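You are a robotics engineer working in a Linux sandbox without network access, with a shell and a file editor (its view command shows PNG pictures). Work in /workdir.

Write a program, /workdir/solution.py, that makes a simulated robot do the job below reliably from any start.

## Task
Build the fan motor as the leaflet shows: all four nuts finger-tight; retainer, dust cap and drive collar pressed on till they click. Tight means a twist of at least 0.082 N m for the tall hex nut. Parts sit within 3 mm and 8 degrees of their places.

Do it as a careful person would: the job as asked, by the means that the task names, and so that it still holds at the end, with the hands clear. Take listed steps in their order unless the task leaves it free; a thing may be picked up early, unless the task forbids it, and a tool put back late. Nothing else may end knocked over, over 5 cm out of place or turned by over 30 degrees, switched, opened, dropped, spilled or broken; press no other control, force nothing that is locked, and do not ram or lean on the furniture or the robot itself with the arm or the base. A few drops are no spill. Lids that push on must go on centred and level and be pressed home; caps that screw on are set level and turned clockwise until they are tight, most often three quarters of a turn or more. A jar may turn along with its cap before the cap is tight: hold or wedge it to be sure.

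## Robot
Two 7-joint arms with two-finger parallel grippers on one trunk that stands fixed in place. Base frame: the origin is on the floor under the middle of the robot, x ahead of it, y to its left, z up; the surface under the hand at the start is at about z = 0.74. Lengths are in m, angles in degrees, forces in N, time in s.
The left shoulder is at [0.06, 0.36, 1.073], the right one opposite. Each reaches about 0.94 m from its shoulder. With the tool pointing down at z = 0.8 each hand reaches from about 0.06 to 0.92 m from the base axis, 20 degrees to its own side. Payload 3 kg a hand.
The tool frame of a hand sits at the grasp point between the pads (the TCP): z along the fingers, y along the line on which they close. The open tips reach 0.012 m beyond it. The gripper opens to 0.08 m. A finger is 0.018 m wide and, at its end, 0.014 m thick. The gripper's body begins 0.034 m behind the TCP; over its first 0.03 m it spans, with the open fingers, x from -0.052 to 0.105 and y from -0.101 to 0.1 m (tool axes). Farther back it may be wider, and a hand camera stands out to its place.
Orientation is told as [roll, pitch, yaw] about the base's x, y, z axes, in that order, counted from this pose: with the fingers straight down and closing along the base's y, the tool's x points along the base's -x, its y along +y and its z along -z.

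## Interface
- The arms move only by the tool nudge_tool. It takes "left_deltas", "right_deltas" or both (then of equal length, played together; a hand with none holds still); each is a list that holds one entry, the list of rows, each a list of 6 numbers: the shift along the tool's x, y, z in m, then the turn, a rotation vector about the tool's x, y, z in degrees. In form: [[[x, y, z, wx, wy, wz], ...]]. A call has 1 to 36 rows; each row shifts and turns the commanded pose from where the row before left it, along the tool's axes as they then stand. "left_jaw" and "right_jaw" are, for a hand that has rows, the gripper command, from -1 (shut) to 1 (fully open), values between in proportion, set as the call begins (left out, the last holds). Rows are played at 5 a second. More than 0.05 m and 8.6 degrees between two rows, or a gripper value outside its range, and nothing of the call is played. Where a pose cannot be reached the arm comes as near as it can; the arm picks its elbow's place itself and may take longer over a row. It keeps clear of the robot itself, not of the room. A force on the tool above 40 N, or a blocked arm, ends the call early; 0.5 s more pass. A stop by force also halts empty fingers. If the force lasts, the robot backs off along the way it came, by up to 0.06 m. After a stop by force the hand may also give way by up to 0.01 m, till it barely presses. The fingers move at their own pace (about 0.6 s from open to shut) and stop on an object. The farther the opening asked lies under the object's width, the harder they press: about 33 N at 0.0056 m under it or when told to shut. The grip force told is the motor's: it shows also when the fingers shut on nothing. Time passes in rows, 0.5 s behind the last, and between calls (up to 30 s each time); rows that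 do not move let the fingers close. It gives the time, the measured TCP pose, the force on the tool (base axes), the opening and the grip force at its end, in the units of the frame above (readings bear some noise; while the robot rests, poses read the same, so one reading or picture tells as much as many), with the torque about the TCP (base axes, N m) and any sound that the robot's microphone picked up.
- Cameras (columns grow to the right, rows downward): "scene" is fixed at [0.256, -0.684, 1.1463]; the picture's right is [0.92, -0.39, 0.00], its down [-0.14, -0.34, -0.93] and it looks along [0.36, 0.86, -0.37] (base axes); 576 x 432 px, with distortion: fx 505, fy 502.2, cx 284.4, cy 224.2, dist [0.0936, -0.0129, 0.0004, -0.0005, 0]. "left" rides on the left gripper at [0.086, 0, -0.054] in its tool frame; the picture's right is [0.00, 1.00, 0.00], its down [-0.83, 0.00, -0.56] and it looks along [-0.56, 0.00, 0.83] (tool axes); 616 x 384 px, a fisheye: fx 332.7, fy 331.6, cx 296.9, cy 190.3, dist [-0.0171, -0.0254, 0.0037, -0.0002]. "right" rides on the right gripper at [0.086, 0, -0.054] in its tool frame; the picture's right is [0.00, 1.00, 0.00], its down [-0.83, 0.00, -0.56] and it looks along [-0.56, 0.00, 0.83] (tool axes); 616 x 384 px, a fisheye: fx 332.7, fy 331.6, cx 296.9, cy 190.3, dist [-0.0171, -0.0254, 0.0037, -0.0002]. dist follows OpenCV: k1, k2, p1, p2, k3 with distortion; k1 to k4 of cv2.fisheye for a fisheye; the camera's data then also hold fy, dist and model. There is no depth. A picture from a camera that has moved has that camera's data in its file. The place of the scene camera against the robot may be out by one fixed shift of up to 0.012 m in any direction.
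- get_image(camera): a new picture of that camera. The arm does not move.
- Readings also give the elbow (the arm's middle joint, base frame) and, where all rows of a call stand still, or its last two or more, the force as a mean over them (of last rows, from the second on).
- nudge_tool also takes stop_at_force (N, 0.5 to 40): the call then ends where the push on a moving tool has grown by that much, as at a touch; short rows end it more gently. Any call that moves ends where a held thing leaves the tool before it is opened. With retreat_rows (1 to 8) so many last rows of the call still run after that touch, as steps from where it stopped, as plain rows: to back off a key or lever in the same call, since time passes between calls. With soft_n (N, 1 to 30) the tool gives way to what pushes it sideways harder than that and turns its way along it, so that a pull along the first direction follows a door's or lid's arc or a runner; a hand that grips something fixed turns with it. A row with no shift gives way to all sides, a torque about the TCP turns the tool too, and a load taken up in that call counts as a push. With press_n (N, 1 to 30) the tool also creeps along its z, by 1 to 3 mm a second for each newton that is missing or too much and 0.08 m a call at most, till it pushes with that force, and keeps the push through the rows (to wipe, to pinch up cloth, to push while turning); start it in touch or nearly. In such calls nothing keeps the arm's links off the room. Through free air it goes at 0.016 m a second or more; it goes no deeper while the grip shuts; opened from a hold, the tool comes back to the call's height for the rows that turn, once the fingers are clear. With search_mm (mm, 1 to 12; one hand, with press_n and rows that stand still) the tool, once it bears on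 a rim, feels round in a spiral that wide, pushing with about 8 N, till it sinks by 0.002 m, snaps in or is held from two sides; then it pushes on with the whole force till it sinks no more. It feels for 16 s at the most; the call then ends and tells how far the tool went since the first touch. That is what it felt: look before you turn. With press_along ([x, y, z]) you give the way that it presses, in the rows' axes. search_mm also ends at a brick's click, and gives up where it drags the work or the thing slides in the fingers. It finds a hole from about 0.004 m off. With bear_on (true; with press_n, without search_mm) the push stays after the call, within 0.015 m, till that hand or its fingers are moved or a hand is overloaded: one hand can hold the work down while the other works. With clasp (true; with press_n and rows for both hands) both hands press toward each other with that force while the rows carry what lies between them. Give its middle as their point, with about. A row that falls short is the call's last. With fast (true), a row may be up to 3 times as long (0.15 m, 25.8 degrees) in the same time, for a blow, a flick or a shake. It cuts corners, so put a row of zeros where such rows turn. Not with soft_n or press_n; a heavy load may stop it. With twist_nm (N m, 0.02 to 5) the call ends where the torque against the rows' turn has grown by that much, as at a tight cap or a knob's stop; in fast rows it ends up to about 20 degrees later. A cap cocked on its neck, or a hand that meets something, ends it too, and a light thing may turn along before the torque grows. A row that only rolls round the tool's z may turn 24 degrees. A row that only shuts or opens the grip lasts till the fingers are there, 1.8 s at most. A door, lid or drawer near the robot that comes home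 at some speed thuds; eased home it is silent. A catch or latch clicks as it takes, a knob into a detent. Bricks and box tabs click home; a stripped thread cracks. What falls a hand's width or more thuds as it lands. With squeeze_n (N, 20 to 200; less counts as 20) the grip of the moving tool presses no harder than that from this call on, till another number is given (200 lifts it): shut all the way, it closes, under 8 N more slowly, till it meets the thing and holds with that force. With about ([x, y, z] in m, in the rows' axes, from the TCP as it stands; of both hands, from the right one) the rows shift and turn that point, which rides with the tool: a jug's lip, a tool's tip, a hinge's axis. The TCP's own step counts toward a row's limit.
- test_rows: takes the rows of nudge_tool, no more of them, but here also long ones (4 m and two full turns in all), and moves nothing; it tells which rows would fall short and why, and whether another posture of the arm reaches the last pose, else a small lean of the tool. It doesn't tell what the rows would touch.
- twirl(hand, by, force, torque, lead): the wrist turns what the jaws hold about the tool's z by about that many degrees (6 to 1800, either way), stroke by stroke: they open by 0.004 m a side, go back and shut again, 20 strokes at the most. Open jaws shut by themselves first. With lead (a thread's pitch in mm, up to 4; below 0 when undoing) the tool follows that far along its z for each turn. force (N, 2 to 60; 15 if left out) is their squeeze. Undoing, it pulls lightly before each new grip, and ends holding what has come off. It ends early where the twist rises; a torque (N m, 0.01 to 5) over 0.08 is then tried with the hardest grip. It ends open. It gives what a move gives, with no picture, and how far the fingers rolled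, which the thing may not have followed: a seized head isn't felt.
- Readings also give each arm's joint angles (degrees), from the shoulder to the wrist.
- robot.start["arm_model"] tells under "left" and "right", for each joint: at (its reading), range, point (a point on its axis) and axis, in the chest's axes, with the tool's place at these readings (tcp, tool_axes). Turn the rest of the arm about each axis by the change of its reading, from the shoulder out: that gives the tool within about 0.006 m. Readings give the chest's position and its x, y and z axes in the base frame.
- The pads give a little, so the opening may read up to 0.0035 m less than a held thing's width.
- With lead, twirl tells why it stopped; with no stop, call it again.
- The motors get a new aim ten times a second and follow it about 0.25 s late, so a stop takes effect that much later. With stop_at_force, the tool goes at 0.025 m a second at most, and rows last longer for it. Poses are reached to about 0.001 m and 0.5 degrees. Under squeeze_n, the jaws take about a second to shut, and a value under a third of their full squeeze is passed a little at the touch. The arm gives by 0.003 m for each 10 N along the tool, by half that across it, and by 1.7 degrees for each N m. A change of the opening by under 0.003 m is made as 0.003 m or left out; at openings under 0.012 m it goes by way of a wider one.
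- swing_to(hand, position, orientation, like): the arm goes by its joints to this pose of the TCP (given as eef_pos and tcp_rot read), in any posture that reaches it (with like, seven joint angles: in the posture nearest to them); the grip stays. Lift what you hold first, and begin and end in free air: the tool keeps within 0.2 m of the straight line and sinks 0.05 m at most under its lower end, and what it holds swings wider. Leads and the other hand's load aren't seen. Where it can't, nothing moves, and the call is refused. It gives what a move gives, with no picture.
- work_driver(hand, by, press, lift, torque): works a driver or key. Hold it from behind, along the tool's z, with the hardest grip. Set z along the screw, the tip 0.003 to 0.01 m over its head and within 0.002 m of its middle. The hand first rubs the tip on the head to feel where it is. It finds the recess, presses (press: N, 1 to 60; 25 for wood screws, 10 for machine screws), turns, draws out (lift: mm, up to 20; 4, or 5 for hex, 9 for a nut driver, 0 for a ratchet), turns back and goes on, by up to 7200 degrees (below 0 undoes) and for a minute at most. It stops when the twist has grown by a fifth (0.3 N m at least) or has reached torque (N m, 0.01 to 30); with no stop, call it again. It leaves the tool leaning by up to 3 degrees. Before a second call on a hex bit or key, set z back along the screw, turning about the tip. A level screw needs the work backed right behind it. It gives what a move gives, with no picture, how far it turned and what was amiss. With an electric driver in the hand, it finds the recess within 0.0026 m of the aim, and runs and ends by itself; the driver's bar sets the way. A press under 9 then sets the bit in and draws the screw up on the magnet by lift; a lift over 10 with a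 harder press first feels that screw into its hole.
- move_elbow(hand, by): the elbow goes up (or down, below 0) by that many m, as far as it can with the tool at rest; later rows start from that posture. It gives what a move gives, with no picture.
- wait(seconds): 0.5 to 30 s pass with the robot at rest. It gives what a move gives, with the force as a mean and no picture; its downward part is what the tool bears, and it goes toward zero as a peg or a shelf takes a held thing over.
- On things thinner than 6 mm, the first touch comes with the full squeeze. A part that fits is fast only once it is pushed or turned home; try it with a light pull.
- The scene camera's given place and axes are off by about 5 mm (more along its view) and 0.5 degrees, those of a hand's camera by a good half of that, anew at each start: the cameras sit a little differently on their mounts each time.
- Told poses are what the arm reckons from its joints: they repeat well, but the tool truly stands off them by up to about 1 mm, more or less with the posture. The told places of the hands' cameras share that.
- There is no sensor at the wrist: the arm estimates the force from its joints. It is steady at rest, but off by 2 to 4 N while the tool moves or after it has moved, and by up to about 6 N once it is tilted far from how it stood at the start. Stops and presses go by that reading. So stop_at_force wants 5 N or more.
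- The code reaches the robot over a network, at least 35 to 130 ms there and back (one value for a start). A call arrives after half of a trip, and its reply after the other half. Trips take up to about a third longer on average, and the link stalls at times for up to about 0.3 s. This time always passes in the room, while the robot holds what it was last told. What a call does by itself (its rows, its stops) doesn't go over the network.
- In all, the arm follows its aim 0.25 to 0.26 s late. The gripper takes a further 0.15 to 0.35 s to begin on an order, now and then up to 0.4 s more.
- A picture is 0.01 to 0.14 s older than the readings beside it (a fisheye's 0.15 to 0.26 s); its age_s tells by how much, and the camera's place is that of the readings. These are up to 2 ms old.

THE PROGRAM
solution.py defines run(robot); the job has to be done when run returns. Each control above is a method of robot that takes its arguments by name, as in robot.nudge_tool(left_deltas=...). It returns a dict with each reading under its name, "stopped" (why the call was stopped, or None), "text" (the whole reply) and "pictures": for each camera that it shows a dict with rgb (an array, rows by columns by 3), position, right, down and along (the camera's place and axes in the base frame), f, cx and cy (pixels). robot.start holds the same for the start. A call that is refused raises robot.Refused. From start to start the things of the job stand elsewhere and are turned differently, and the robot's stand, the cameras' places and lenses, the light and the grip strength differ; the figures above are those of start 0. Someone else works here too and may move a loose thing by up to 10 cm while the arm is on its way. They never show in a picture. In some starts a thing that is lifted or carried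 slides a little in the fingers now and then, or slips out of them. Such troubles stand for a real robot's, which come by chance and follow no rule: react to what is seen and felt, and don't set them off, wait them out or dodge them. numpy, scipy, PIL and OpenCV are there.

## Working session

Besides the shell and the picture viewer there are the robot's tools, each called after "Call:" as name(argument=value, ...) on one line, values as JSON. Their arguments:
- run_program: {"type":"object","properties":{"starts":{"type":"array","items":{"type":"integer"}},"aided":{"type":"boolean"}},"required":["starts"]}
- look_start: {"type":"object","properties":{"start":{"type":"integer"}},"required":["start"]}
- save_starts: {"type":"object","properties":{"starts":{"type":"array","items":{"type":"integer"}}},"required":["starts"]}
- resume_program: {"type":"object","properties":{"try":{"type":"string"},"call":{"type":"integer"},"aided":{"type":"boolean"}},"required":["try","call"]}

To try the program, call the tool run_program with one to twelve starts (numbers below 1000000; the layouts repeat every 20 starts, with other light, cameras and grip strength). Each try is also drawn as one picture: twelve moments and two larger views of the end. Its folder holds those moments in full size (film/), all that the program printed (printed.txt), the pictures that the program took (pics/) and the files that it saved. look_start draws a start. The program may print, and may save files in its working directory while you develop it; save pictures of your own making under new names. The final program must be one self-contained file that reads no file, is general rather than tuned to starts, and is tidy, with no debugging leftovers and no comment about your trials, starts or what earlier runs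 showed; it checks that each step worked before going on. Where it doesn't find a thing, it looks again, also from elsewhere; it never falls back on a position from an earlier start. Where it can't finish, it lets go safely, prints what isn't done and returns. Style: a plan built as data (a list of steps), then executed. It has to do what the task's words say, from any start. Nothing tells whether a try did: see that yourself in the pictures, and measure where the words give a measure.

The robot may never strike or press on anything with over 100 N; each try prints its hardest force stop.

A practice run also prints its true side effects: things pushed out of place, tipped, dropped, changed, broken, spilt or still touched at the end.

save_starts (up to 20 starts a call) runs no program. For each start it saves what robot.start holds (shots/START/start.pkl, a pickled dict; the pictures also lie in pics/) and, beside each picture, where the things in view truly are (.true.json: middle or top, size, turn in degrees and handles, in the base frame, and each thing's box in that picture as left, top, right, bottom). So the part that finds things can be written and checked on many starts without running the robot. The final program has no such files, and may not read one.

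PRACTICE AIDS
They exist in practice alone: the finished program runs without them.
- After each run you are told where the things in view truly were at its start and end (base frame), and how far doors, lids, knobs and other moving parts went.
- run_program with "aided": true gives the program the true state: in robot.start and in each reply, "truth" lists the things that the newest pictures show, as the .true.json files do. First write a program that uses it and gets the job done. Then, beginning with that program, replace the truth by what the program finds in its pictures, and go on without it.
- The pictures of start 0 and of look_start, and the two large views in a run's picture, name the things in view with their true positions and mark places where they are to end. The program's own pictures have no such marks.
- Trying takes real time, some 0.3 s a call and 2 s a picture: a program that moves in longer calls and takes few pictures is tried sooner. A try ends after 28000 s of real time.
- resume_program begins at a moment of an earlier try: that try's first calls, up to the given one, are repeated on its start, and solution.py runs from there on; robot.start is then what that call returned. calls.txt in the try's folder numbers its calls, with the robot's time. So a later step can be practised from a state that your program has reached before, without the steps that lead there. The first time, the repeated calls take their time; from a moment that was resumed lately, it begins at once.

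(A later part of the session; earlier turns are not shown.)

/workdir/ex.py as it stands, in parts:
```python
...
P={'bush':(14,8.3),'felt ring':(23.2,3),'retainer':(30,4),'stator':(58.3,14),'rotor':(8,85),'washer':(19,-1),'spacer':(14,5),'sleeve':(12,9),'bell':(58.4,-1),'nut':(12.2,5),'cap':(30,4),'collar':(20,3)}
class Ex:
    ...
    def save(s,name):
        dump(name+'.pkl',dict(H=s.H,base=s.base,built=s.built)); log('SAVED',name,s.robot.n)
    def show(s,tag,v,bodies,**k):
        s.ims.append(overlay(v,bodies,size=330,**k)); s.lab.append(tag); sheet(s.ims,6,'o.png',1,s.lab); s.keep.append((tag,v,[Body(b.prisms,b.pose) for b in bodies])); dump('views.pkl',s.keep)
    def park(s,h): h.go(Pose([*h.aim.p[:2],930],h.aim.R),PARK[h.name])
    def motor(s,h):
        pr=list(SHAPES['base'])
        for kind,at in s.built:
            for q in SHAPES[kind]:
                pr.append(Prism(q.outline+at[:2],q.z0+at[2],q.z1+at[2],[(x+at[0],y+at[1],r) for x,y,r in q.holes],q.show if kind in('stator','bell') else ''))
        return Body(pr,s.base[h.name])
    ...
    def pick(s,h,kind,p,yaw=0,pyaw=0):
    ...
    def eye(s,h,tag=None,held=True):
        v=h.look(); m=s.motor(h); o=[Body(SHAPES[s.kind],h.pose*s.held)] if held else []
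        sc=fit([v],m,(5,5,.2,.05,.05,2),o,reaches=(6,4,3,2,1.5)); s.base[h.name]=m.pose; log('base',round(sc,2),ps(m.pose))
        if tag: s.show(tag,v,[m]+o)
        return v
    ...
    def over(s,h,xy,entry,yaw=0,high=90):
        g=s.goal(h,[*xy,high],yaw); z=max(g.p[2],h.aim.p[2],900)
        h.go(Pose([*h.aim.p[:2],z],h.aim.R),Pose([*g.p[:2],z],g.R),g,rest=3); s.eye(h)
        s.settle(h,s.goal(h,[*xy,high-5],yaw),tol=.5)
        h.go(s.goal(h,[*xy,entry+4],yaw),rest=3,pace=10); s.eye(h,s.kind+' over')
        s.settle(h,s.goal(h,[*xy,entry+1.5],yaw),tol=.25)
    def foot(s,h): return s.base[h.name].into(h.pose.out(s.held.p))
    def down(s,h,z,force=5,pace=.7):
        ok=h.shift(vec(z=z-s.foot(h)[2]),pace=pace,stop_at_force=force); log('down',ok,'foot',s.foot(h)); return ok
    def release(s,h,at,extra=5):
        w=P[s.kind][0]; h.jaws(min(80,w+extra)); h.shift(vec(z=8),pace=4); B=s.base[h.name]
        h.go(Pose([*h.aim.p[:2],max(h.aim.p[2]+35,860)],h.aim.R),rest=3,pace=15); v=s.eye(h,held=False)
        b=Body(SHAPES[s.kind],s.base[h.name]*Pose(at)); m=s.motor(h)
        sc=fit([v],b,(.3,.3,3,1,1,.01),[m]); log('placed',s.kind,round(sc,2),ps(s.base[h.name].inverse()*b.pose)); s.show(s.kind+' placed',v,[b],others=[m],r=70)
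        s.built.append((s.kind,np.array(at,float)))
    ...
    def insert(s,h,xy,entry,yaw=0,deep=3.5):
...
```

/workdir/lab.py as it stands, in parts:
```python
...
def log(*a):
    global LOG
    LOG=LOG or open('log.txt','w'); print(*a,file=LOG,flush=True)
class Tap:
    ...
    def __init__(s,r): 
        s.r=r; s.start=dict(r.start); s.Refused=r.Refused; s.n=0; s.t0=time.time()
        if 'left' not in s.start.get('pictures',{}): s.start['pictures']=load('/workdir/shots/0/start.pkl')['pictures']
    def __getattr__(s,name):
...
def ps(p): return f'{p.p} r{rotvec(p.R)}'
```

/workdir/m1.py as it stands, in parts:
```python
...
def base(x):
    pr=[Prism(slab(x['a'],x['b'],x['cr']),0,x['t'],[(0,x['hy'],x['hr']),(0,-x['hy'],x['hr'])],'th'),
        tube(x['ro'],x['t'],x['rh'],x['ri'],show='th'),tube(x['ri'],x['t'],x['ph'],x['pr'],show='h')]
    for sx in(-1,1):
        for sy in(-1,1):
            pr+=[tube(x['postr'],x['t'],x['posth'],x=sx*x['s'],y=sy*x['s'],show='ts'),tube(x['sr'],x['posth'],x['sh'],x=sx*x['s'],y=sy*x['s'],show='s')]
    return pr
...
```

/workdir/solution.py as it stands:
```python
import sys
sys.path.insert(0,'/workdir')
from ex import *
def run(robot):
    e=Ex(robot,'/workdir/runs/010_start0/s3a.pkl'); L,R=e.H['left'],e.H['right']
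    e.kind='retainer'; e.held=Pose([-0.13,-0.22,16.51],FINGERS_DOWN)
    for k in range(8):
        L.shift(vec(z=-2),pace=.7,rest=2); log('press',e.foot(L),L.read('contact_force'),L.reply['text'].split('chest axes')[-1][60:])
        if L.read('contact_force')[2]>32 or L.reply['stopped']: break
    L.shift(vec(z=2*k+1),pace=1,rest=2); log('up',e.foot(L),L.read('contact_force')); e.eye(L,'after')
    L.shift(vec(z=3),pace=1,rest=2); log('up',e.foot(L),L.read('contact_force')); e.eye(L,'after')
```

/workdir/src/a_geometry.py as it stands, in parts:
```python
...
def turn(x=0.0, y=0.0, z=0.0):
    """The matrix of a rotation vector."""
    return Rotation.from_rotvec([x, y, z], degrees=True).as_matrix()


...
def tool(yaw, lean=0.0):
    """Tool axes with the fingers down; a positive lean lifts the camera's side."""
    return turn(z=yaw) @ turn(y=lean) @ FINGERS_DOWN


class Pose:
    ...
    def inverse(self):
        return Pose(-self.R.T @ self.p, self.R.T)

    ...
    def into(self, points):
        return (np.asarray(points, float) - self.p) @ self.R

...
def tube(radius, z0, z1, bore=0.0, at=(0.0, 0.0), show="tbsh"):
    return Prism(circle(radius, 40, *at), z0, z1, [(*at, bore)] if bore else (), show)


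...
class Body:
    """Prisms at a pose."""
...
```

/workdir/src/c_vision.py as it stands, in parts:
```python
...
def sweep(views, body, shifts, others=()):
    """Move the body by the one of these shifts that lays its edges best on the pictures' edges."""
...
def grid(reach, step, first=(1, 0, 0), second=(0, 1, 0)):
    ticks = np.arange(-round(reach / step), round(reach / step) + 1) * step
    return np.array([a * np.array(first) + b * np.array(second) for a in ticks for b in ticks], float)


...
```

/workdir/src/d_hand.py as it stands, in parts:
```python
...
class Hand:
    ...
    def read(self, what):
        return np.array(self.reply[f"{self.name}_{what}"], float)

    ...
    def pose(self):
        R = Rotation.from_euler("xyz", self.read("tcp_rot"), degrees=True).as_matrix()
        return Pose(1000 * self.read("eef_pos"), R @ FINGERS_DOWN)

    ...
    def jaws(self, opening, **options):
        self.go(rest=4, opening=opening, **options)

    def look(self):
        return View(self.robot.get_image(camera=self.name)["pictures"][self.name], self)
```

Call:
resume_program(try="runs/010_start0", call=78)

```text
start 0: the program ran to its end; ended at 141 s after 12 calls; force stops 0; side effects: mo retainer is still touched; picture: runs/012_start0/film.png
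truly, at the start (base frame, m): bronze bush middle [0.531, 0.106, 0.755], turned -109.0 degrees; felt ring middle [0.57, 0.469, 0.752], turned 71.0 degrees; bronze bush middle [0.652, -0.132, 0.755], turned -32.0 degrees; felt ring middle [0.536, 0.0, 0.752], turned -35.0 degrees; wound stator middle [0.479, 0.18, 0.765], turned 153.0 degrees; motor rotor middle [0.742, 0.182, 0.801], turned 45.0 degrees; thrust washer middle [0.497, 0.4, 0.757], turned -90.0 degrees; shaft spacer middle [0.642, 0.199, 0.755], turned -176.0 degrees; front end bell middle [0.627, -0.05, 0.762], turned -90.0 degrees; stud sleeve middle [0.673, 0.007, 0.757], turned -103.0 degrees; stud sleeve middle [0.428, 0.006, 0.757], turned -77.0 degrees; stud sleeve middle [0.567, -0.216, 0.757], turned 98.0 degrees; stud sleeve middle [0.702, 0.105, 0.757], turned -39.0 degrees; bush retainer middle [0.585, 0.312, 0.753], turned 135.0 degrees; tall hex nut middle [0.599, -0.249, 0.754], turned -146.0 degrees; tall hex nut middle [0.533, -0.19, 0.754], turned 160.0 degrees
truly, at the end (base frame, m): bronze bush middle [0.638, 0.1, 0.762], turned -111.0 degrees; felt ring middle [0.57, 0.469, 0.752], turned 71.0 degrees; bronze bush middle [0.652, -0.132, 0.755], turned -32.0 degrees; wound stator middle [0.479, 0.18, 0.765], turned 153.0 degrees; motor rotor middle [0.742, 0.182, 0.801], turned 45.0 degrees; thrust washer middle [0.497, 0.4, 0.757], turned -90.0 degrees; shaft spacer middle [0.642, 0.199, 0.755], turned -176.0 degrees; front end bell middle [0.627, -0.05, 0.762], turned -90.0 degrees; stud sleeve middle [0.673, 0.007, 0.757], turned -103.0 degrees; stud sleeve middle [0.428, 0.006, 0.757], turned -77.0 degrees; stud sleeve middle [0.567, -0.216, 0.757], turned 98.0 degrees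; stud sleeve middle [0.702, 0.105, 0.757], turned -39.0 degrees; bush retainer middle [0.638, 0.1, 0.767], turned 135.0 degrees; tall hex nut middle [0.599, -0.249, 0.754], turned -146.0 degrees; tall hex nut middle [0.533, -0.19, 0.754], turned 160.0 degrees; tall hex nut middle [0.44, -0.168, 0.754], turned 87.0 degrees
```

```bash
cd /workdir && cat runs/012_start0/log.txt
```

```text
 #1 l  [637.7, 99.5, 777.7] [0.0, -0.2, 0.0] F [-0.3, 0.5, 5.1] Mz -0.02 o 28.0 32.9  
press [ 0.76 -0.82 13.1 ] [-0.3  0.5  5.1] 
 #2 l  [637.9, 99.3, 777.7] [-0.1, -0.3, 0.0] F [-1.0, 0.6, 8.8] Mz -0.06 o 28.0 32.1  
press [ 0.99 -1.05 13.1 ] [-1.   0.6  8.8] 
 #3 l  [638.0, 99.2, 777.6] [-0.1, -0.3, 0.0] F [-2.8, 1.5, 13.1] Mz -0.07 o 28.0 33.1  
press [ 1.09 -1.15 13.  ] [-2.8  1.5 13.1] 
 #4 l  [638.1, 99.1, 777.5] [-0.1, -0.3, 0.0] F [-4.7, 2.6, 17.1] Mz -0.06 o 28.0 33.0  
press [ 1.19 -1.25 12.9 ] [-4.7  2.6 17.1] 
 #5 l  [637.9, 99.7, 775.9] [0.0, -0.2, 0.0] F [-7.1, 3.7, 18.7] Mz 0.09 o 28.0 32.6  ['heard: snap']
press [ 0.97 -0.63 11.3 ] [-7.1  3.7 18.7] 
heard: snap
 #6 l  [637.9, 99.6, 775.8] [-0.1, -0.3, 0.0] F [-7.8, 4.2, 23.0] Mz 0.09 o 28.0 33.3  
press [ 0.99 -0.75 11.2 ] [-7.8  4.2 23. ] 
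 #7 l  [638.0, 99.6, 775.8] [-0.1, -0.4, 0.0] F [-9.8, 5.1, 27.3] Mz 0.09 o 28.0 32.7  
press [ 1.12 -0.75 11.2 ] [-9.8  5.1 27.3] 
 #8 l  [638.1, 99.6, 775.8] [-0.1, -0.4, 0.0] F [-11.8, 6.0, 31.4] Mz 0.09 o 28.0 32.9  
press [ 1.22 -0.75 11.2 ] [-11.8   6.   31.4] 
 #9 l  [637.5, 99.9, 775.8] [0.0, -0.1, 0.0] F [1.3, -0.2, 0.9] Mz 0.14 o 28.0 33.0  
up [ 0.54 -0.43 11.2 ] [ 1.3 -0.2  0.9]
base 0.81 [638.21  99.9  748.14] r[ 0.07  0.07 -0.02]
 #11 l  [637.6, 100.1, 777.8] [0.0, 0.0, 0.0] F [0.7, 0.9, -2.6] Mz -0.06 o 28.0 33.0  
up [-0.49 -0.   13.15] [ 0.7  0.9 -2.6]
base 0.81 [638.46 100.03 749.95] r[ 0.09  0.13 -0.08]
```

```bash
cd /workdir && ls runs/010_start0 runs/012_start0; cat runs/010_start0/solution.py 2>/dev/null; sed -n 1,400p runs/010_start0/log.txt | grep -v '^ #' | tail -50
```

```text
runs/010_start0:
calls.txt
film
film.png
log.txt
o.png
pics
printed.txt
s1.pkl
s2.pkl
s3.pkl
s3a.pkl
s4.pkl
s4a.pkl
s5.pkl
solution.py
views.pkl

runs/012_start0:
calls.txt
film
film.png
log.txt
o.png
pics
printed.txt
solution.py
views.pkl
import sys
sys.path.insert(0,'/workdir')
from ex import *
def run(robot):
    e=Ex(robot,'/workdir/runs/007_start0/H.pkl'); L,R=e.H['left'],e.H['right']
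    L.go(PARK['left'])
    e.pick(R,'bush',(531,106,748)); e.over(R,(0,0),9); e.insert(R,(0,0),9); e.down(R,3);e.release(R,(0,0,4.6)); e.save('s1')
    e.pick(R,'felt ring',(536,0,748)); e.over(R,(0,0),19); e.insert(R,(0,0),18.7); e.down(R,10.5); e.release(R,(0,0,9)); e.save('s2')
    e.park(R)
    e.pick(L,'retainer',(585,312,748)); e.over(L,(0,0),19); e.insert(L,(0,0),18.7); e.down(L,6); e.save('s3a'); e.eye(L,'ret')
    for k in range(4): L.shift(vec(z=-2.5),pace=.7,rest=2); log('press',e.foot(L),L.read('contact_force'))
    L.shift(vec(z=10),pace=1,rest=2); log('up',e.foot(L),L.read('contact_force'))
    e.release(L,(0,0,11.6)); e.save('s3')
    e.pick(L,'stator',(479,180,748),yaw=-27,pyaw=-27); e.over(L,(0,0),75.6-8.3,high=85); e.insert(L,(0,0),75.6-8.3,deep=4.5); e.save('s4a'); e.down(L,12,pace=2); e.release(L,(0,0,14.9)); e.save('s4')
    e.pick(L,'rotor',(742,182,748)); e.over(L,(0,0),50,high=85); e.down(L,23,pace=2); e.insert(L,(0,0),21.3); e.insert(L,(0,0),18.6);e.down(L,2,pace=1); e.release(L,(0,0,4.6),extra=12); e.save('s5')
settle 1 [ 0.36  0.02 -1.02]
pick retainer 0.68 [584.28 312.03 748.59] r[-0.    0.01 -0.  ] in hand [-0.28 -0.07 16.41]
held 0.66 [-0.28  0.   16.41] -> [-0.13 -0.22 16.51] [0.03 0.35 0.  ]
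base 0.76 [636.89  99.95 747.82] r[ 0.04  0.02 -0.01]
settle 2 [ 0.06  0.27 -0.87]
base 0.78 [637.11 100.12 748.09] r[ 0.05  0.04 -0.01]
settle 3 [ 0.59 -0.86 -1.1 ]
settle 1 [ 0.09  0.54 -0.5 ]
PECK [0 0] from [-0.1  -0.52 20.7 ] to [ 0.7  -0.42 15.6 ] F [0.4 0.4 1.7]
down False foot [ 0.7  -0.63 13.3 ]
SAVED s3a 78
base 0.75 [638.17  99.67 748.15] r[ 0.05  0.08 -0.06]
press [-0.5  -0.18 13.04] [-0.6  0.2  5.4]
press [-0.17 -0.41 12.94] [-2.1  1.  11.2]
press [-0.07 -0.51 12.94] [-3.9  2.  15.4]
press [ 0.33 -0.51 12.45] [-5.8  2.7 18.7]
up [-0.96  0.02 13.74] [-0.5  0.8  1.2]
base 0.81 [637.84  99.79 747.92] r[0.05 0.08 0.06]
placed retainer 0.78 [ 0.18  0.24 11.55] r[-0.64  0.85 -0.  ]
SAVED s3 88
settle 0 [ 0.18 -0.05 -0.07]
pick stator 0.7 [478.84 180.12 747.94] r[  0.01   0.08 -27.22] in hand [-0.25  0.03 26.06]
held 0.78 [-0.25  0.   26.06] -> [-0.41  0.06 26.14] [-0.25  0.25  0.13]
base 0.78 [637.85  99.83 747.96] r[ 0.07  0.09 -0.03]
settle 3 [0.13 0.47 0.2 ]
base 0.77 [637.88  99.62 748.  ] r[ 0.12  0.11 -0.01]
settle 3 [ 0.17 -0.04  0.04]
settle 0 [ 0.17 -0.04 -0.06]
PECK [0 0] from [-0.35  0.14 68.86] to [-0.43  0.42 62.26] F [-0.3  0.5  0.6]
SAVED s4a 110
down False foot [ 0.4   0.73 16.16]
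base 0.62 [637.9  100.   747.79] r[ 0.09  0.12 -0.19]
placed stator 0.92 [-0.11  0.3  15.55] r[-0.38 -0.05 -0.  ]
SAVED s4 115
settle 1 [-0.16 -0.01  0.7 ]
pick rotor 0.78 [741.81 182.01 748.37] r[ 0.   -0.07  0.  ] in hand [ 0.09  0.07 95.93]
held 0.73 [ 0.09  0.   95.93] -> [ 0.03 -0.07 95.96] [ 0.   -0.15 -0.  ]
base 0.78 [637.7  100.38 747.79] r[ 0.03  0.12 -0.47]
settle 1 [0.43 0.15 0.55]
base 0.86 [637.92 100.18 747.87] r[-0.05  0.11 -0.31]
settle 3 [-0.06  0.14  0.63]
down True foot [-0.49 -0.13 23.57]
settle 1 [ 0.14 -0.26  0.23]
PECK [0 0] from [-0.19  0.07 22.57] to [-0.08 -0.03 17.67] F [ 0.8 -0.7 -1.2]
settle 1 [0.34 0.14 0.33]
PECK [0 0] from [-0.55 -0.33 19.77] to [-0.84 -0.43 14.77] F [-0.3  0.4  0.5]
down False foot [-0.42 -0.22  5.57]
base 0.87 [637.63 100.12 747.94] r[-0.1   0.13 -0.37]
placed rotor 0.7 [ 0.02 -0.3   3.27] r[0.09 0.55 0.  ]
SAVED s5 148
```

View /workdir/runs/010_start0/o.png

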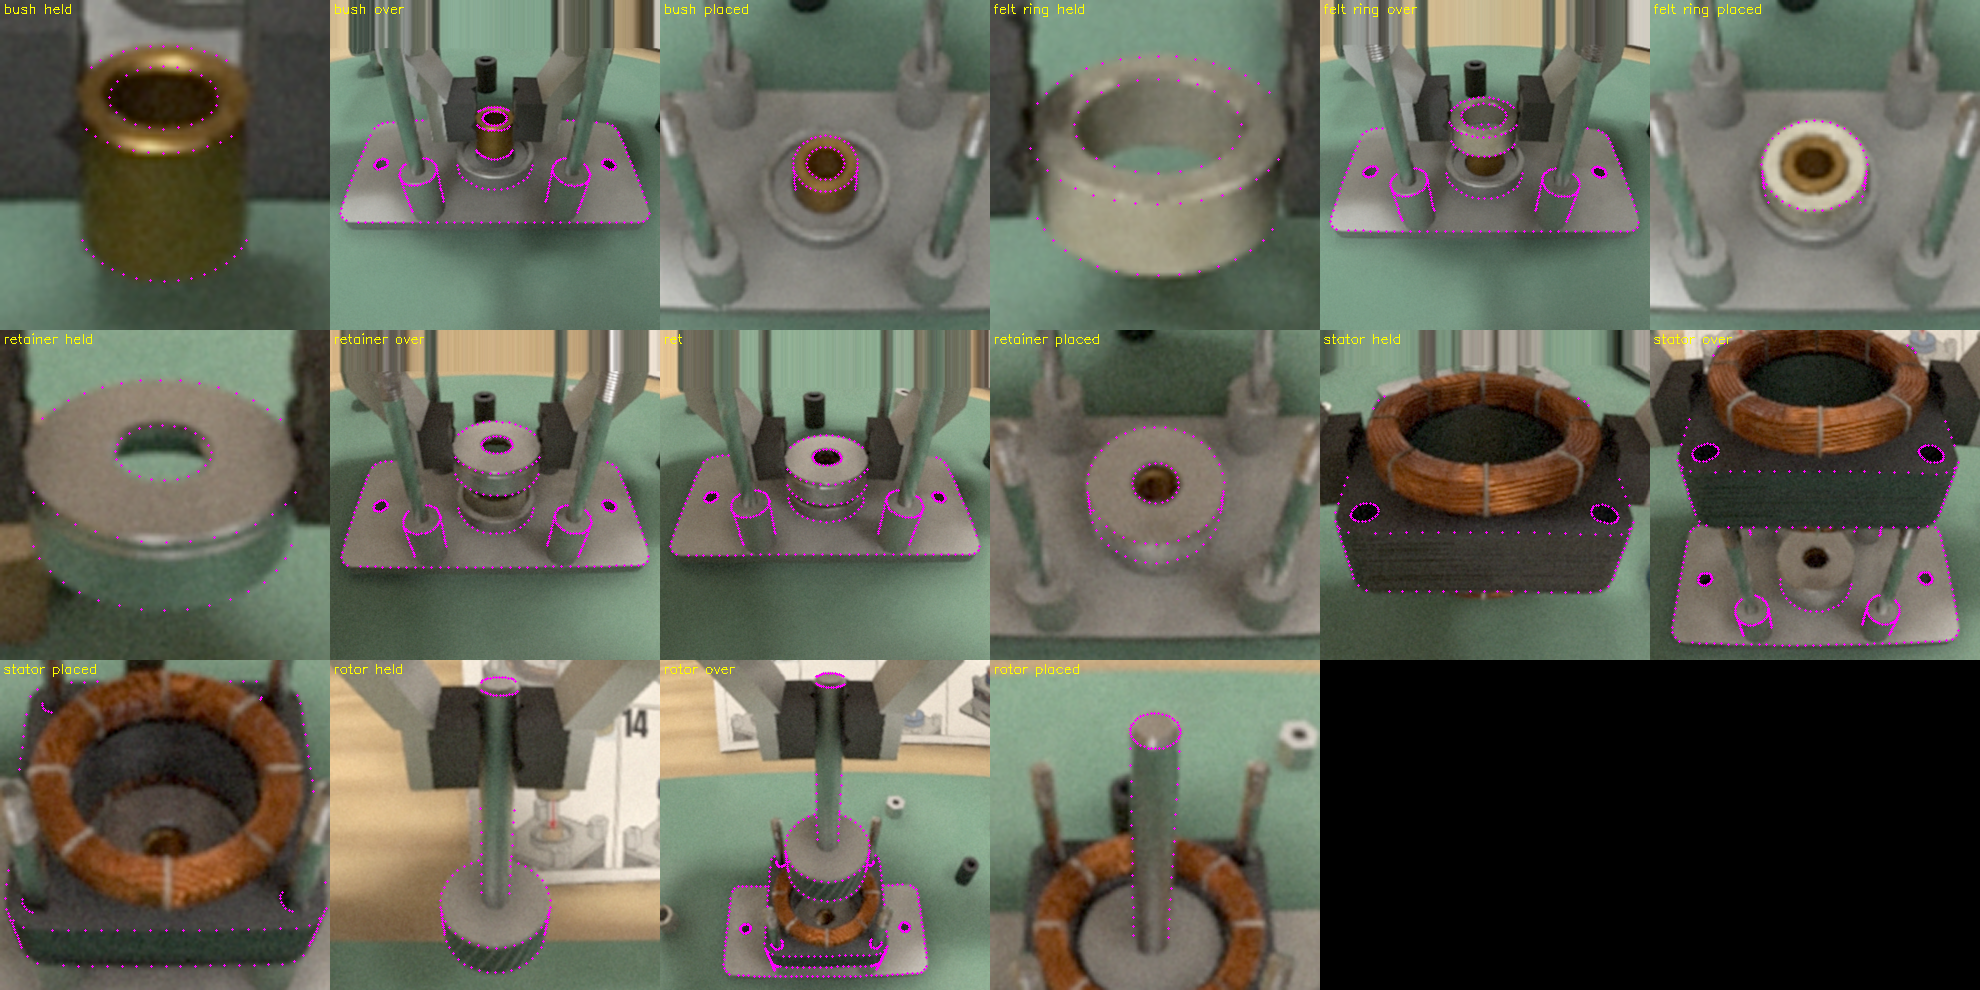

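```bash
cd /workdir && cat >> ex.py <<'E'
    def shaft(s,h,views,held=True,zs=.2):
        m=s.motor(h); B=s.base[h.name]; b=Body(SHAPES['rotor'],B*Pose([0,0,s.rotor_foot])); g=b.pose
        o=[Body(SHAPES['stator'],B*Pose([0,0,15.5]))]+([Body(SHAPES[s.kind],h.pose*s.held)] if held else [])
        top=Body([tube(3.95,95,SHAFT_LENGTH-.9,show='ts')],g); sweep(views,top,grid(3,.3),o)
        d=top.pose.p-g.p; b.pose=Pose(g.p,turn(x=-np.degrees(d[1]/106),y=np.degrees(d[0]/106)))
        sc=fit(views,b,(.3,.3,zs,1.5,1.5,.01),o,guess=g); t=B.into(b.pose.out([0,0,SHAFT_LENGTH-.9])); log('shaft',round(sc,2),t,B.into(b.pose.p))
        s.show('shaft',views[-1],[b],others=o,r=50,at=B.out(t)); return t
    rotor_foot=4.0
    def onshaft(s,h,low):
        s.over(h,(0,0),110+12,high=135); v=h.look(); t=s.shaft(h,[v]); ok=s.insert(h,t[:2],t[2],deep=4.5); log('inserted',ok)
        s.down(h,low,pace=2)
    def letgo(s,h,at,extra=6):
        w=P[s.kind][0]; h.jaws(min(80,w+extra)); B=s.base[h.name]
        h.go(Pose([*h.aim.p[:2],885],h.aim.R),rest=3,pace=15); v=s.eye(h,held=False)
        b=Body(SHAPES[s.kind],s.base[h.name]*Pose(at)); m=s.motor(h)
        sc=fit([v],b,(.3,.3,3,1,1,.01),[m]); log('placed',s.kind,round(sc,2),ps(s.base[h.name].inverse()*b.pose)); s.show(s.kind+' placed',v,[b],others=[m],r=90,at=b.pose.p)
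        s.built.append((s.kind,np.array(at,float)))
E
cat > solution.py <<'E'
import sys
sys.path.insert(0,'/workdir')
from ex import *
def run(robot):
    e=Ex(robot,'/workdir/runs/010_start0/s3a.pkl'); L,R=e.H['left'],e.H['right']
    e.kind='retainer'; e.held=Pose([-0.13,-0.22,16.51],FINGERS_DOWN)
    L.go(rest=15,press_n=28); log('press',e.foot(L),L.reply['text'][-200:])
    L.go(rest=3); log('after',e.foot(L))
    e.release(L,(0,0,11.3)); e.save('s3')
    e.pick(L,'stator',(479,180,748),yaw=-27,pyaw=-27); e.over(L,(0,0),75.6-8.3,high=85); e.insert(L,(0,0),75.6-8.3,deep=4.5); e.down(L,12,pace=2); e.release(L,(0,0,15.5)); e.save('s4')
    e.pick(L,'rotor',(742,182,748)); e.over(L,(0,0),50,high=85); e.down(L,23,pace=2); e.insert(L,(0,0),21.3); e.insert(L,(0,0),18.6);e.down(L,2,pace=1); e.release(L,(0,0,4.),extra=12)
    vs=[]
    for yaw in (0,-80,80):
        L.go(Pose(e.base['left'].p+vec(z=140),tool(yaw)),rest=3); vs.append(L.look())
    e.shaft(L,vs,held=False,zs=3); e.save('s5')
    e.pick(L,'washer',(497,400,755)); e.onshaft(L,69); e.letgo(L,(0,0,40.3)); e.save('s6')
    e.pick(L,'spacer',(642,199,748)); e.onshaft(L,63); e.letgo(L,(0,0,44)); e.save('s7')
E
```

```text
(no output)
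```

Call:
resume_program(try="runs/010_start0", call=78)

```text
start 0: the program ran to its end; ended at 403 s after 178 calls; force stops 0; side effects: none; picture: runs/013_start0/film.png
truly, at the start (base frame, m): bronze bush middle [0.531, 0.106, 0.755], turned -109.0 degrees; felt ring middle [0.57, 0.469, 0.752], turned 71.0 degrees; bronze bush middle [0.652, -0.132, 0.755], turned -32.0 degrees; felt ring middle [0.536, 0.0, 0.752], turned -35.0 degrees; wound stator middle [0.479, 0.18, 0.765], turned 153.0 degrees; motor rotor middle [0.742, 0.182, 0.801], turned 45.0 degrees; thrust washer middle [0.497, 0.4, 0.757], turned -90.0 degrees; shaft spacer middle [0.642, 0.199, 0.755], turned -176.0 degrees; front end bell middle [0.627, -0.05, 0.762], turned -90.0 degrees; stud sleeve middle [0.673, 0.007, 0.757], turned -103.0 degrees; stud sleeve middle [0.428, 0.006, 0.757], turned -77.0 degrees; stud sleeve middle [0.567, -0.216, 0.757], turned 98.0 degrees; stud sleeve middle [0.702, 0.105, 0.757], turned -39.0 degrees; bush retainer middle [0.585, 0.312, 0.753], turned 135.0 degrees; tall hex nut middle [0.599, -0.249, 0.754], turned -146.0 degrees; tall hex nut middle [0.533, -0.19, 0.754], turned 160.0 degrees
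truly, at the end (base frame, m): felt ring middle [0.57, 0.469, 0.752], turned 71.0 degrees; bronze bush middle [0.652, -0.132, 0.755], turned -32.0 degrees; wound stator middle [0.64, 0.097, 0.781], turned -179.0 degrees; motor rotor middle [0.64, 0.098, 0.806], turned 49.0 degrees; thrust washer middle [0.64, 0.098, 0.792], turned -87.0 degrees; shaft spacer middle [0.665, 0.018, 0.754], turned -57.0 degrees; front end bell middle [0.627, -0.05, 0.762], turned -90.0 degrees; stud sleeve middle [0.673, 0.007, 0.757], turned -103.0 degrees; stud sleeve middle [0.428, 0.006, 0.757], turned -77.0 degrees; stud sleeve middle [0.567, -0.216, 0.757], turned 98.0 degrees; stud sleeve middle [0.702, 0.105, 0.757], turned -39.0 degrees; tall hex nut middle [0.599, -0.249, 0.754], turned -146.0 degrees; tall hex nut middle [0.533, -0.19, 0.754], turned 160.0 degrees; tall hex nut middle [0.44, -0.168, 0.754], turned 87.0 degrees; tall hex nut middle [0.731, 0.048, 0.754], turned 9.0 degrees; dust cap middle [0.456, 0.102, 0.753], turned -107.0 degrees
```

```bash
cd /workdir && head -14 runs/013_start0/log.txt | cut -c1-260; grep -v '^ #' runs/013_start0/log.txt | tail -72 | cut -c1-200
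```

```text
 #1 l  [637.9, 99.6, 775.8] [-0.1, -0.4, 0.0] F [-10.4, 4.8, 27.5] Mz 0.06 o 28.0 32.5 {'press_n': 28} ['heard: snap']
press [ 1.02 -0.75 11.2 ] 2, 1.3971]
left joints allow a turn about the tool's z of: [270.0, -130.0]
chest position: [-0.0011, -0.0001, 1.0733]
chest axes: [[1.0, 0.0, 0.0008], [0.0, 1.0, 0.0], [-0.0008, 0.0, 1.0]]
heard: snap
 #2 l  [638.0, 99.5, 775.8] [-0.1, -0.4, 0.0] F [-10.2, 4.9, 27.4] Mz 0.06 o 28.0 33.2  
after [ 1.12 -0.85 11.2 ]
 #3 l  [637.7, 99.9, 775.8] [-0.1, -0.4, 0.0] F [-0.9, 0.6, 1.3] Mz -0.07 o 35.0 0.1 {'left_jaw': -0.12} 
 #4 l  [637.7, 100.1, 770.7] [0.1, 0.0, 0.0] F [-2.4, 0.0, -0.5] Mz -0.16 o 35.0 0.0  
 #5 l  [637.5, 100.4, 846.9] [0.1, 0.0, 0.1] F [-1.5, 0.3, 0.5] Mz -0.32 o 35.0 0.0  
base 0.77 [638.22  99.83 748.03] r[0.08 0.06 0.18]
placed retainer 0.82 [ 0.28  0.09 10.94] r[-0.69  1.03 -0.  ]
SAVED s3 6
base 0.71 [638.25 100.08 747.94] r[0.12 0.08 0.06]
settle 3 [-0.29  0.29 13.52]
base 0.74 [638.15 100.58 748.09] r[0.09 0.11 0.09]
settle 3 [-0.09  0.69 13.37]
settle 1 [-0.09 -0.71 13.27]
PECK [0 0] from [-0.04  0.85 55.53] to [-0.06  0.46 63.33] F [0.5 1.8 0. ]
down False foot [ 0.53  0.38 15.93]
base 0.54 [637.95 100.63 748.  ] r[0.09 0.11 0.12]
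placed stator 0.87 [ 0.54  0.12 15.41] r[-0.22  0.39 -0.  ]
SAVED s4 38
settle 1 [ 0.33 -0.22 -0.2 ]
pick rotor 0.75 [741.94 181.89 748.26] r[-0.03 -0.06  0.  ] in hand [-0.17 -0.31 96.94]
held 0.75 [-0.17  0.   96.94] -> [-0.26 -0.15 96.95] [ 0.05 -0.3   0.  ]
base 0.76 [638.36 100.72 747.64] r[0.07 0.18 0.21]
settle 2 [ 0.39 -0.23  0.18]
base 0.7 [638.53 100.99 747.64] r[ 0.03  0.22 -0.01]
settle 3 [ 0.07 -0.06  0.29]
down True foot [ 0.61  0.17 22.61]
settle 1 [0.07 0.24 0.39]
PECK [0 0] from [ 0.01 -0.23 22.41] to [ 0.03 -0.03 17.41] F [0.2 0.8 0. ]
settle 1 [ 0.17 -0.06 -1.51]
PECK [0 0] from [-0.25  0.07 21.61] to [ 1.32 -0.16 21.02] F [0.7 0.5 9.9]
settle 1 [ 0.17 -0.26 -0.81]
PECK [0.7 0. ] from [ 0.45  0.44 20.91] to [ 1.05  0.17 13.22] F [ 0.5 -1.6 -4.9]
down True foot [1.32 0.06 5.42]
base 0.81 [638.17 101.44 747.56] r[-0.06  0.18  0.02]
placed rotor 0.79 [-0.04 -0.22  5.47] r[ 0.01 -0.69 -0.  ]
shaft 0.79 [ -1.08  -0.46 111.36] [-0.27 -0.15  5.27]
SAVED s5 83
settle 1 [-0.04  0.75  0.02]
pick washer 0.7 [496.93 400.04 755.04] r[-0.   -0.02  0.  ] in hand [ 0.09  0.54 10.96]
held 0.69 [ 0.09  0.   10.96] -> [-0.43  0.06 10.97] [ 0.19 -0.72 -0.  ]
base 0.84 [638.16 101.15 747.58] r[-0.12  0.15 -0.05]
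settle 1 [-0.07  0.09  0.05]
base 0.86 [638.29 100.97 747.74] r[-0.2   0.12 -0.05]
settle 3 [-0.24  0.01  0.11]
shaft 0.83 [ -0.31  -0.37 110.12] [0.   0.07 4.02]
settle 1 [ 0.05 -0.46  0.42]
PECK [0 0] from [ -0.26   0.06 111.19] to [ -0.15  -0.1  105.59] F [-0.1 -0.3 -0.1]
inserted True
down True foot [-0.19 -0.46 69.59]
base 0.87 [638.12 101.39 747.78] r[-0.25  0.12 -0.13]
placed washer 0.68 [-0.18 -0.05 40.62] r[-0.01 -0.75 -0.  ]
SAVED s6 112
settle 1 [ 2.24 -1.47 -0.19]
pick spacer 0.76 [641.51 198.96 748.38] r[ 0.    0.01 -0.  ] in hand [-2.11 -1.4  16.84]
settle 3 [-0.19  0.26 -0.62]
held 0.52 [ 0.23  0.   17.62] -> [ 0.11  0.11 17.63] [ 0.03  1.37 -0.  ]
base 0.82 [639.75  97.08 747.66] r[-0.13  0.09  1.11]
settle 2 [ 0.37 -0.02 -0.11]
base 0.83 [639.78  96.96 747.66] r[-0.01  0.06  1.23]
settle 3 [-0.21 -0.05 -0.01]
shaft 0.41 [ -3.99  -2.44 109.98] [-0.03 -0.15  3.97]
settle 1 [ 0.26 -0.17 -0.93]
PECK [0 0] from [ -0.31   0.18 112.41] to [  1.9   -0.97 112.21] F [ 0.5 -0.4 10.7]
settle 1 [-0.14  0.04 -0.73]
PECK [0.7 0. ] from [  0.72  -0.04 112.21] to [  2.7   -0.78 112.11] F [-0.8  1.2 11.9]
settle 1 [-0.31  0.14 -0.73]
PECK [0.35 0.61] from [  0.53   0.46 112.21] to [  1.65  -0.06 112.11] F [ 0.1  0.  12.3]
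settle 1 [ 0.09 -0.07 -0.33]
PECK [-0.35  0.61] from [ -0.56   0.68 111.81] to [  0.91  -0.45 111.91] F [-0.3  0.6 10.6]
settle 1 [-0.44 -0.09 -0.43]
PECK [-0.7  0. ] from [ -0.37   0.08 111.91] to [  1.29  -1.15 111.91] F [ 0.   0.2 11.8]
settle 1 [-0.18  0.01 -0.33]
PECK [-0.35 -0.61] from [ -0.29  -0.62 111.81] to [  0.89  -1.24 111.71] F [-0.7  0.7 10.9]
settle 1 [ 0.02  0.13 -0.93]
PECK [ 0.35 -0.61] from [  0.21  -0.73 112.41] to [  1.39  -1.46 111.71] F [-0.4  0.6 12.7]
inserted None
down False foot [ -3.82  -3.67 112.01]
base 0.87 [639.6   97.17 747.7 ] r[0.1  0.04 1.22]
placed spacer 0.36 [-0.04 -0.53 42.61] r[ 1.03 -0.25  0.  ]
SAVED s7 178
```

View /workdir/runs/013_start0/o.png

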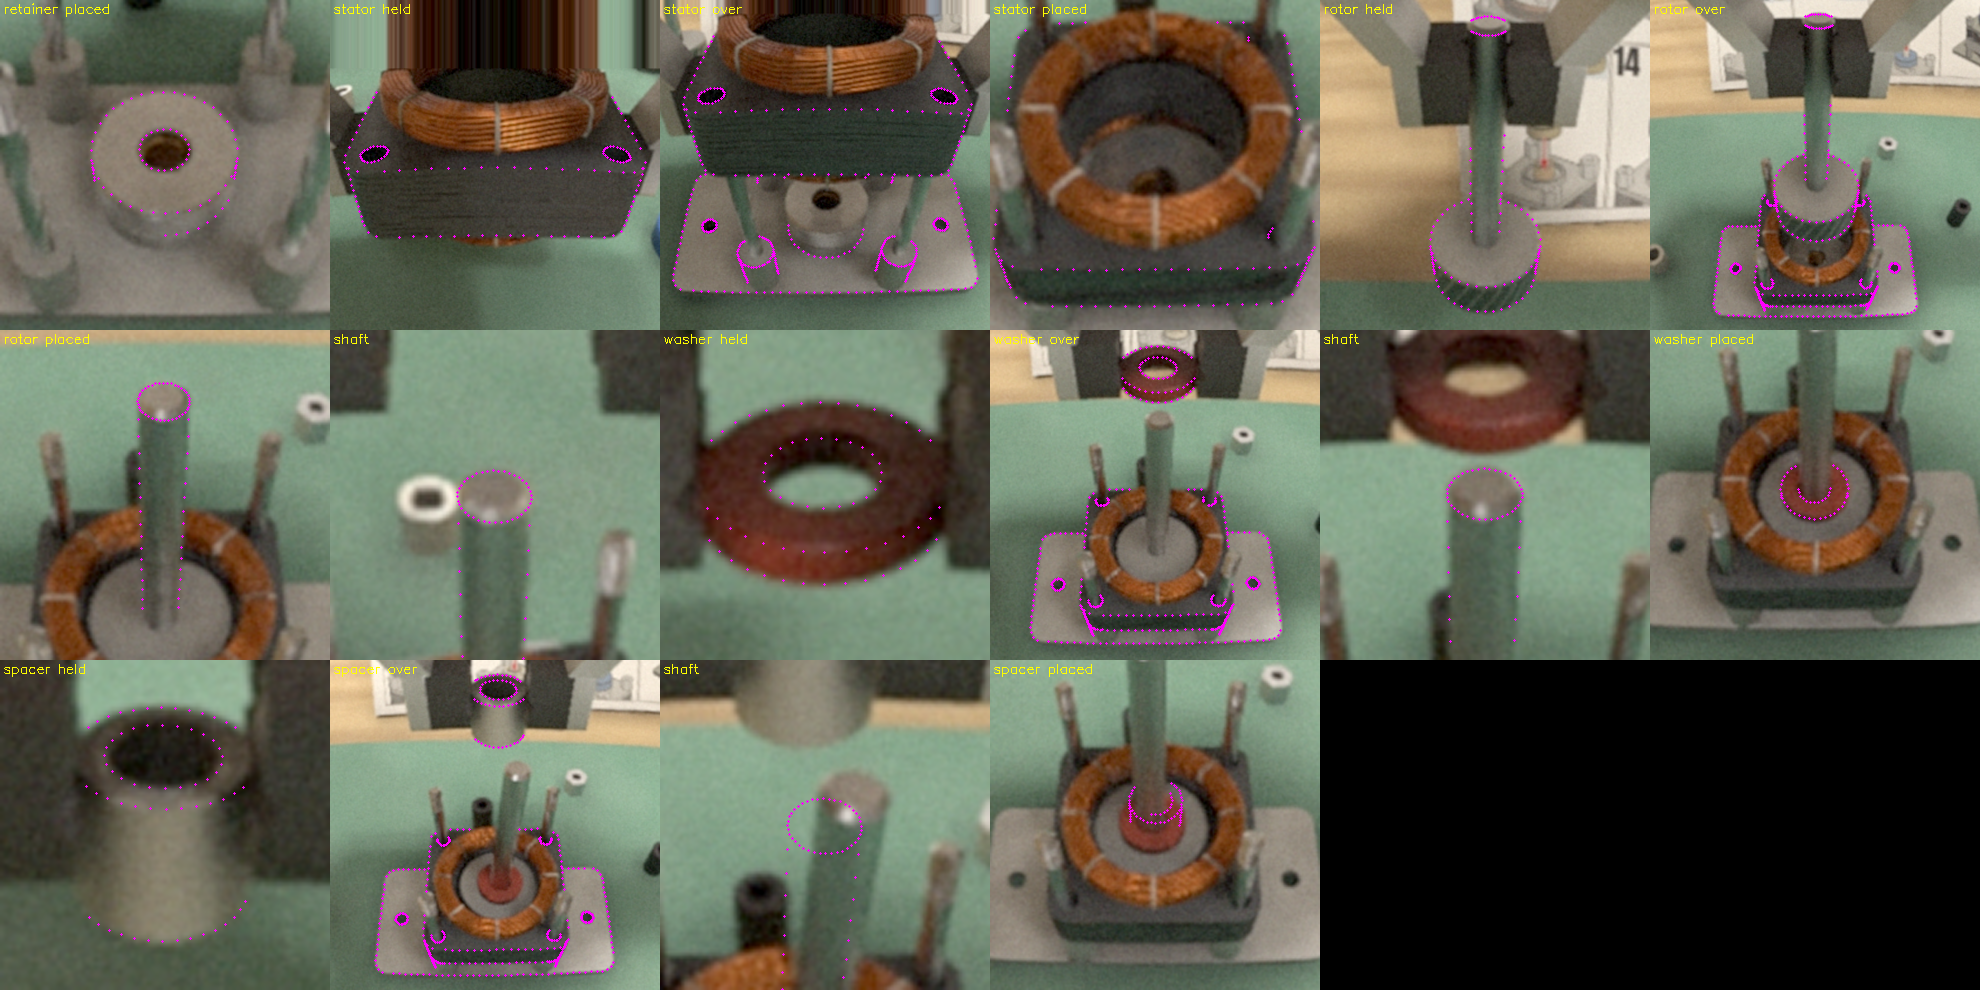

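```bash
cd /workdir && sed -n '110,114p;188,192p' runs/013_start0/calls.txt; grep -A12 "SAVED s6" runs/013_start0/log.txt | cut -c1-200; python - <<'E'
s=open('ex.py').read()
s=s.replace("rotor_foot=4.0","rotor_foot=5.0").replace("sweep(views,top,grid(3,.3),o)","sweep(views,top,grid(9,.4),o)").replace("(.3,.3,zs,1.5,1.5,.01)","(.5,.5,zs,4,4,.01)")
open('ex.py','w').write(s)
E
cat > solution.py <<'E'
import sys
sys.path.insert(0,'/workdir')
from ex import *
def run(robot):
    e=Ex(robot,'/workdir/runs/013_start0/s6.pkl'); L,R=e.H['left'],e.H['right']
    e.pick(L,'spacer',(642,199,748),yaw=-90); e.onshaft(L,63); e.letgo(L,(0,0,44)); e.save('s7')
    e.park(L)
    for k,(p,yaw) in enumerate([((673,7,748),90),((428,6,748),0),((567,-216,748),0),((702,105,748),180)]):
        xy=STUDS[k]
        if k==3: e.pick(R,'sleeve',p,yaw=-0.1+179)
        else: e.pick(R,'sleeve',p,yaw=yaw)
        e.over(R,xy,75.6,high=120); ok=e.insert(R,xy,75.6,deep=4.5); log('inserted',ok); e.down(R,59,pace=2); e.letgo(R,(*xy,41.3)); e.save('s8%d'%k)
        if k==2: break
E
```

```text
110 168.6 s nudge_tool
111 171.8 s nudge_tool
112 177.7 s nudge_tool
113 179.4 s nudge_tool
114 180.4 s nudge_tool
188 297.2 s nudge_tool
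189 299.2 s nudge_tool
190 299.4 s get_image
191 302.3 s nudge_tool
192 302.5 s get_image
SAVED s6 112
 #113 l  [686.4, 199.3, 820.0] [0.1, -0.1, -0.1] F [-0.2, -3.0, -0.7] Mz -0.14 o 33.9 0.1 {'left_jaw': -0.15} 
 #115 l  [641.0, 199.2, 805.1] [-0.2, 0.0, 0.3] F [2.0, -0.6, -0.4] Mz -0.06 o 33.9 0.0  
 #116 l  [651.7, 197.2, 784.2] [-4.0, -1.1, 1.8] F [12.3, -2.4, 28.7] Mz 1.03 o 33.9 0.1  
 #117 l  [634.1, 202.2, 765.8] [-0.5, 0.2, 0.4] F [2.1, 3.0, 2.2] Mz 0.14 o 33.9 0.1  
 #118 l  [639.4, 200.5, 765.2] [-0.5, 0.0, 0.0] F [-0.5, 5.7, 2.0] Mz 0.07 o 33.9 0.1  
settle 1 [ 2.24 -1.47 -0.19]
pick spacer 0.76 [641.51 198.96 748.38] r[ 0.    0.01 -0.  ] in hand [-2.11 -1.4  16.84]
 #120 l  [640.7, 200.7, 765.7] [-0.3, -0.1, -0.1] F [-1.3, 2.5, 2.7] Mz 0.02 o 33.9 0.1  
 #121 l  [641.4, 200.0, 765.5] [-0.5, -0.1, -0.3] F [-2.3, 4.7, 2.1] Mz -0.1 o 33.9 0.0  
 #122 l  [641.3, 199.9, 765.5] [-0.5, -0.1, -0.2] F [-2.1, 4.9, 2.0] Mz -0.08 o 33.9 0.0  
 #123 l  [641.4, 198.6, 765.9] [-0.5, -0.1, -0.2] F [-2.4, 4.6, 2.2] Mz -0.09 o 33.9 0.0  
 #124 l  [641.7, 198.7, 766.0] [-0.4, -0.1, -0.3] F [-2.5, 3.2, 2.6] Mz -0.15 o 33.9 0.0  
```

Call:
resume_program(try="runs/013_start0", call=190)

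```text
start 0: the program crashed; ended at 299 s after 0 calls; force stops 0; side effects: none; picture: runs/014_start0/film.png
truly, at the start (base frame, m): bronze bush middle [0.531, 0.106, 0.755], turned -109.0 degrees; felt ring middle [0.57, 0.469, 0.752], turned 71.0 degrees; bronze bush middle [0.652, -0.132, 0.755], turned -32.0 degrees; felt ring middle [0.536, 0.0, 0.752], turned -35.0 degrees; wound stator middle [0.479, 0.18, 0.765], turned 153.0 degrees; motor rotor middle [0.742, 0.182, 0.801], turned 45.0 degrees; thrust washer middle [0.497, 0.4, 0.757], turned -90.0 degrees; shaft spacer middle [0.642, 0.199, 0.755], turned -176.0 degrees; front end bell middle [0.627, -0.05, 0.762], turned -90.0 degrees; stud sleeve middle [0.673, 0.007, 0.757], turned -103.0 degrees; stud sleeve middle [0.428, 0.006, 0.757], turned -77.0 degrees; stud sleeve middle [0.567, -0.216, 0.757], turned 98.0 degrees; stud sleeve middle [0.702, 0.105, 0.757], turned -39.0 degrees; bush retainer middle [0.585, 0.312, 0.753], turned 135.0 degrees; tall hex nut middle [0.599, -0.249, 0.754], turned -146.0 degrees; tall hex nut middle [0.533, -0.19, 0.754], turned 160.0 degrees
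truly, at the end (base frame, m): felt ring middle [0.57, 0.469, 0.752], turned 71.0 degrees; bronze bush middle [0.652, -0.132, 0.755], turned -32.0 degrees; wound stator middle [0.638, 0.102, 0.781], turned -180.0 degrees; motor rotor middle [0.638, 0.101, 0.806], turned 45.0 degrees; thrust washer middle [0.638, 0.101, 0.792], turned -90.0 degrees; shaft spacer middle [0.642, 0.199, 0.755], turned -176.0 degrees; front end bell middle [0.627, -0.05, 0.762], turned -90.0 degrees; stud sleeve middle [0.673, 0.007, 0.757], turned -103.0 degrees; stud sleeve middle [0.428, 0.006, 0.757], turned -77.0 degrees; stud sleeve middle [0.567, -0.216, 0.757], turned 98.0 degrees; stud sleeve middle [0.702, 0.105, 0.757], turned -39.0 degrees; tall hex nut middle [0.599, -0.249, 0.754], turned -146.0 degrees; tall hex nut middle [0.533, -0.19, 0.754], turned 160.0 degrees; tall hex nut middle [0.44, -0.168, 0.754], turned 87.0 degrees; tall hex nut middle [0.731, 0.048, 0.754], turned 9.0 degrees; dust cap middle [0.456, 0.102, 0.753], turned -107.0 degrees
Traceback (most recent call last):
  File "solution.py", line 5, in run
    e=Ex(robot,'/workdir/runs/013_start0/s6.pkl'); L,R=e.H['left'],e.H['right']
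  File "/workdir/ex.py", line 7, in __init__
    s.robot=robot=Tap(robot); s.H={n:Hand(robot,n) for n in('left','right')}; s.ims=[]; s.lab=[]
                                     ~~~~^^^^^^^^^
  File "/workdir/src/d_hand.py", line 9, in __init__
    picture = robot.start["pictures"][name]
              ~~~~~~~~~~~~~~~~~~~~~~~^^^^^^
KeyError: 'right'
```

```bash
cd /workdir && sed -i "s/if 'left' not in s.start.get('pictures',{}):/if len(s.start.get('pictures',{}))<3:/" lab.py && cat solution.py
```

```text
import sys
sys.path.insert(0,'/workdir')
from ex import *
def run(robot):
    e=Ex(robot,'/workdir/runs/013_start0/s6.pkl'); L,R=e.H['left'],e.H['right']
    e.pick(L,'spacer',(642,199,748),yaw=-90); e.onshaft(L,63); e.letgo(L,(0,0,44)); e.save('s7')
    e.park(L)
    for k,(p,yaw) in enumerate([((673,7,748),90),((428,6,748),0),((567,-216,748),0),((702,105,748),180)]):
        xy=STUDS[k]
        if k==3: e.pick(R,'sleeve',p,yaw=-0.1+179)
        else: e.pick(R,'sleeve',p,yaw=yaw)
        e.over(R,xy,75.6,high=120); ok=e.insert(R,xy,75.6,deep=4.5); log('inserted',ok); e.down(R,59,pace=2); e.letgo(R,(*xy,41.3)); e.save('s8%d'%k)
        if k==2: break
```

Call:
resume_program(try="runs/013_start0", call=189)

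```text
start 0: the program ran to its end; ended at 479 s after 115 calls; force stops 0; side effects: none; picture: runs/015_start0/film.png
truly, at the start (base frame, m): bronze bush middle [0.531, 0.106, 0.755], turned -109.0 degrees; felt ring middle [0.57, 0.469, 0.752], turned 71.0 degrees; bronze bush middle [0.652, -0.132, 0.755], turned -32.0 degrees; felt ring middle [0.536, 0.0, 0.752], turned -35.0 degrees; wound stator middle [0.479, 0.18, 0.765], turned 153.0 degrees; motor rotor middle [0.742, 0.182, 0.801], turned 45.0 degrees; thrust washer middle [0.497, 0.4, 0.757], turned -90.0 degrees; shaft spacer middle [0.642, 0.199, 0.755], turned -176.0 degrees; front end bell middle [0.627, -0.05, 0.762], turned -90.0 degrees; stud sleeve middle [0.673, 0.007, 0.757], turned -103.0 degrees; stud sleeve middle [0.428, 0.006, 0.757], turned -77.0 degrees; stud sleeve middle [0.567, -0.216, 0.757], turned 98.0 degrees; stud sleeve middle [0.702, 0.105, 0.757], turned -39.0 degrees; bush retainer middle [0.585, 0.312, 0.753], turned 135.0 degrees; tall hex nut middle [0.599, -0.249, 0.754], turned -146.0 degrees; tall hex nut middle [0.533, -0.19, 0.754], turned 160.0 degrees
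truly, at the end (base frame, m): felt ring middle [0.57, 0.469, 0.752], turned 71.0 degrees; bronze bush middle [0.652, -0.132, 0.755], turned -32.0 degrees; wound stator middle [0.638, 0.102, 0.781], turned -180.0 degrees; motor rotor middle [0.638, 0.101, 0.806], turned 45.0 degrees; thrust washer middle [0.638, 0.102, 0.792], turned -91.0 degrees; shaft spacer middle [0.637, 0.101, 0.801], turned -85.0 degrees; front end bell middle [0.627, -0.05, 0.762], turned -90.0 degrees; stud sleeve middle [0.661, 0.125, 0.799], turned 165.0 degrees; stud sleeve middle [0.615, 0.078, 0.799], turned -76.0 degrees; stud sleeve middle [0.662, 0.078, 0.799], turned 99.0 degrees; stud sleeve middle [0.702, 0.105, 0.757], turned -39.0 degrees; tall hex nut middle [0.599, -0.249, 0.754], turned -146.0 degrees; tall hex nut middle [0.533, -0.19, 0.754], turned 160.0 degrees; tall hex nut middle [0.44, -0.168, 0.754], turned 87.0 degrees; tall hex nut middle [0.731, 0.048, 0.754], turned 9.0 degrees; dust cap middle [0.456, 0.102, 0.753], turned -107.0 degrees
```

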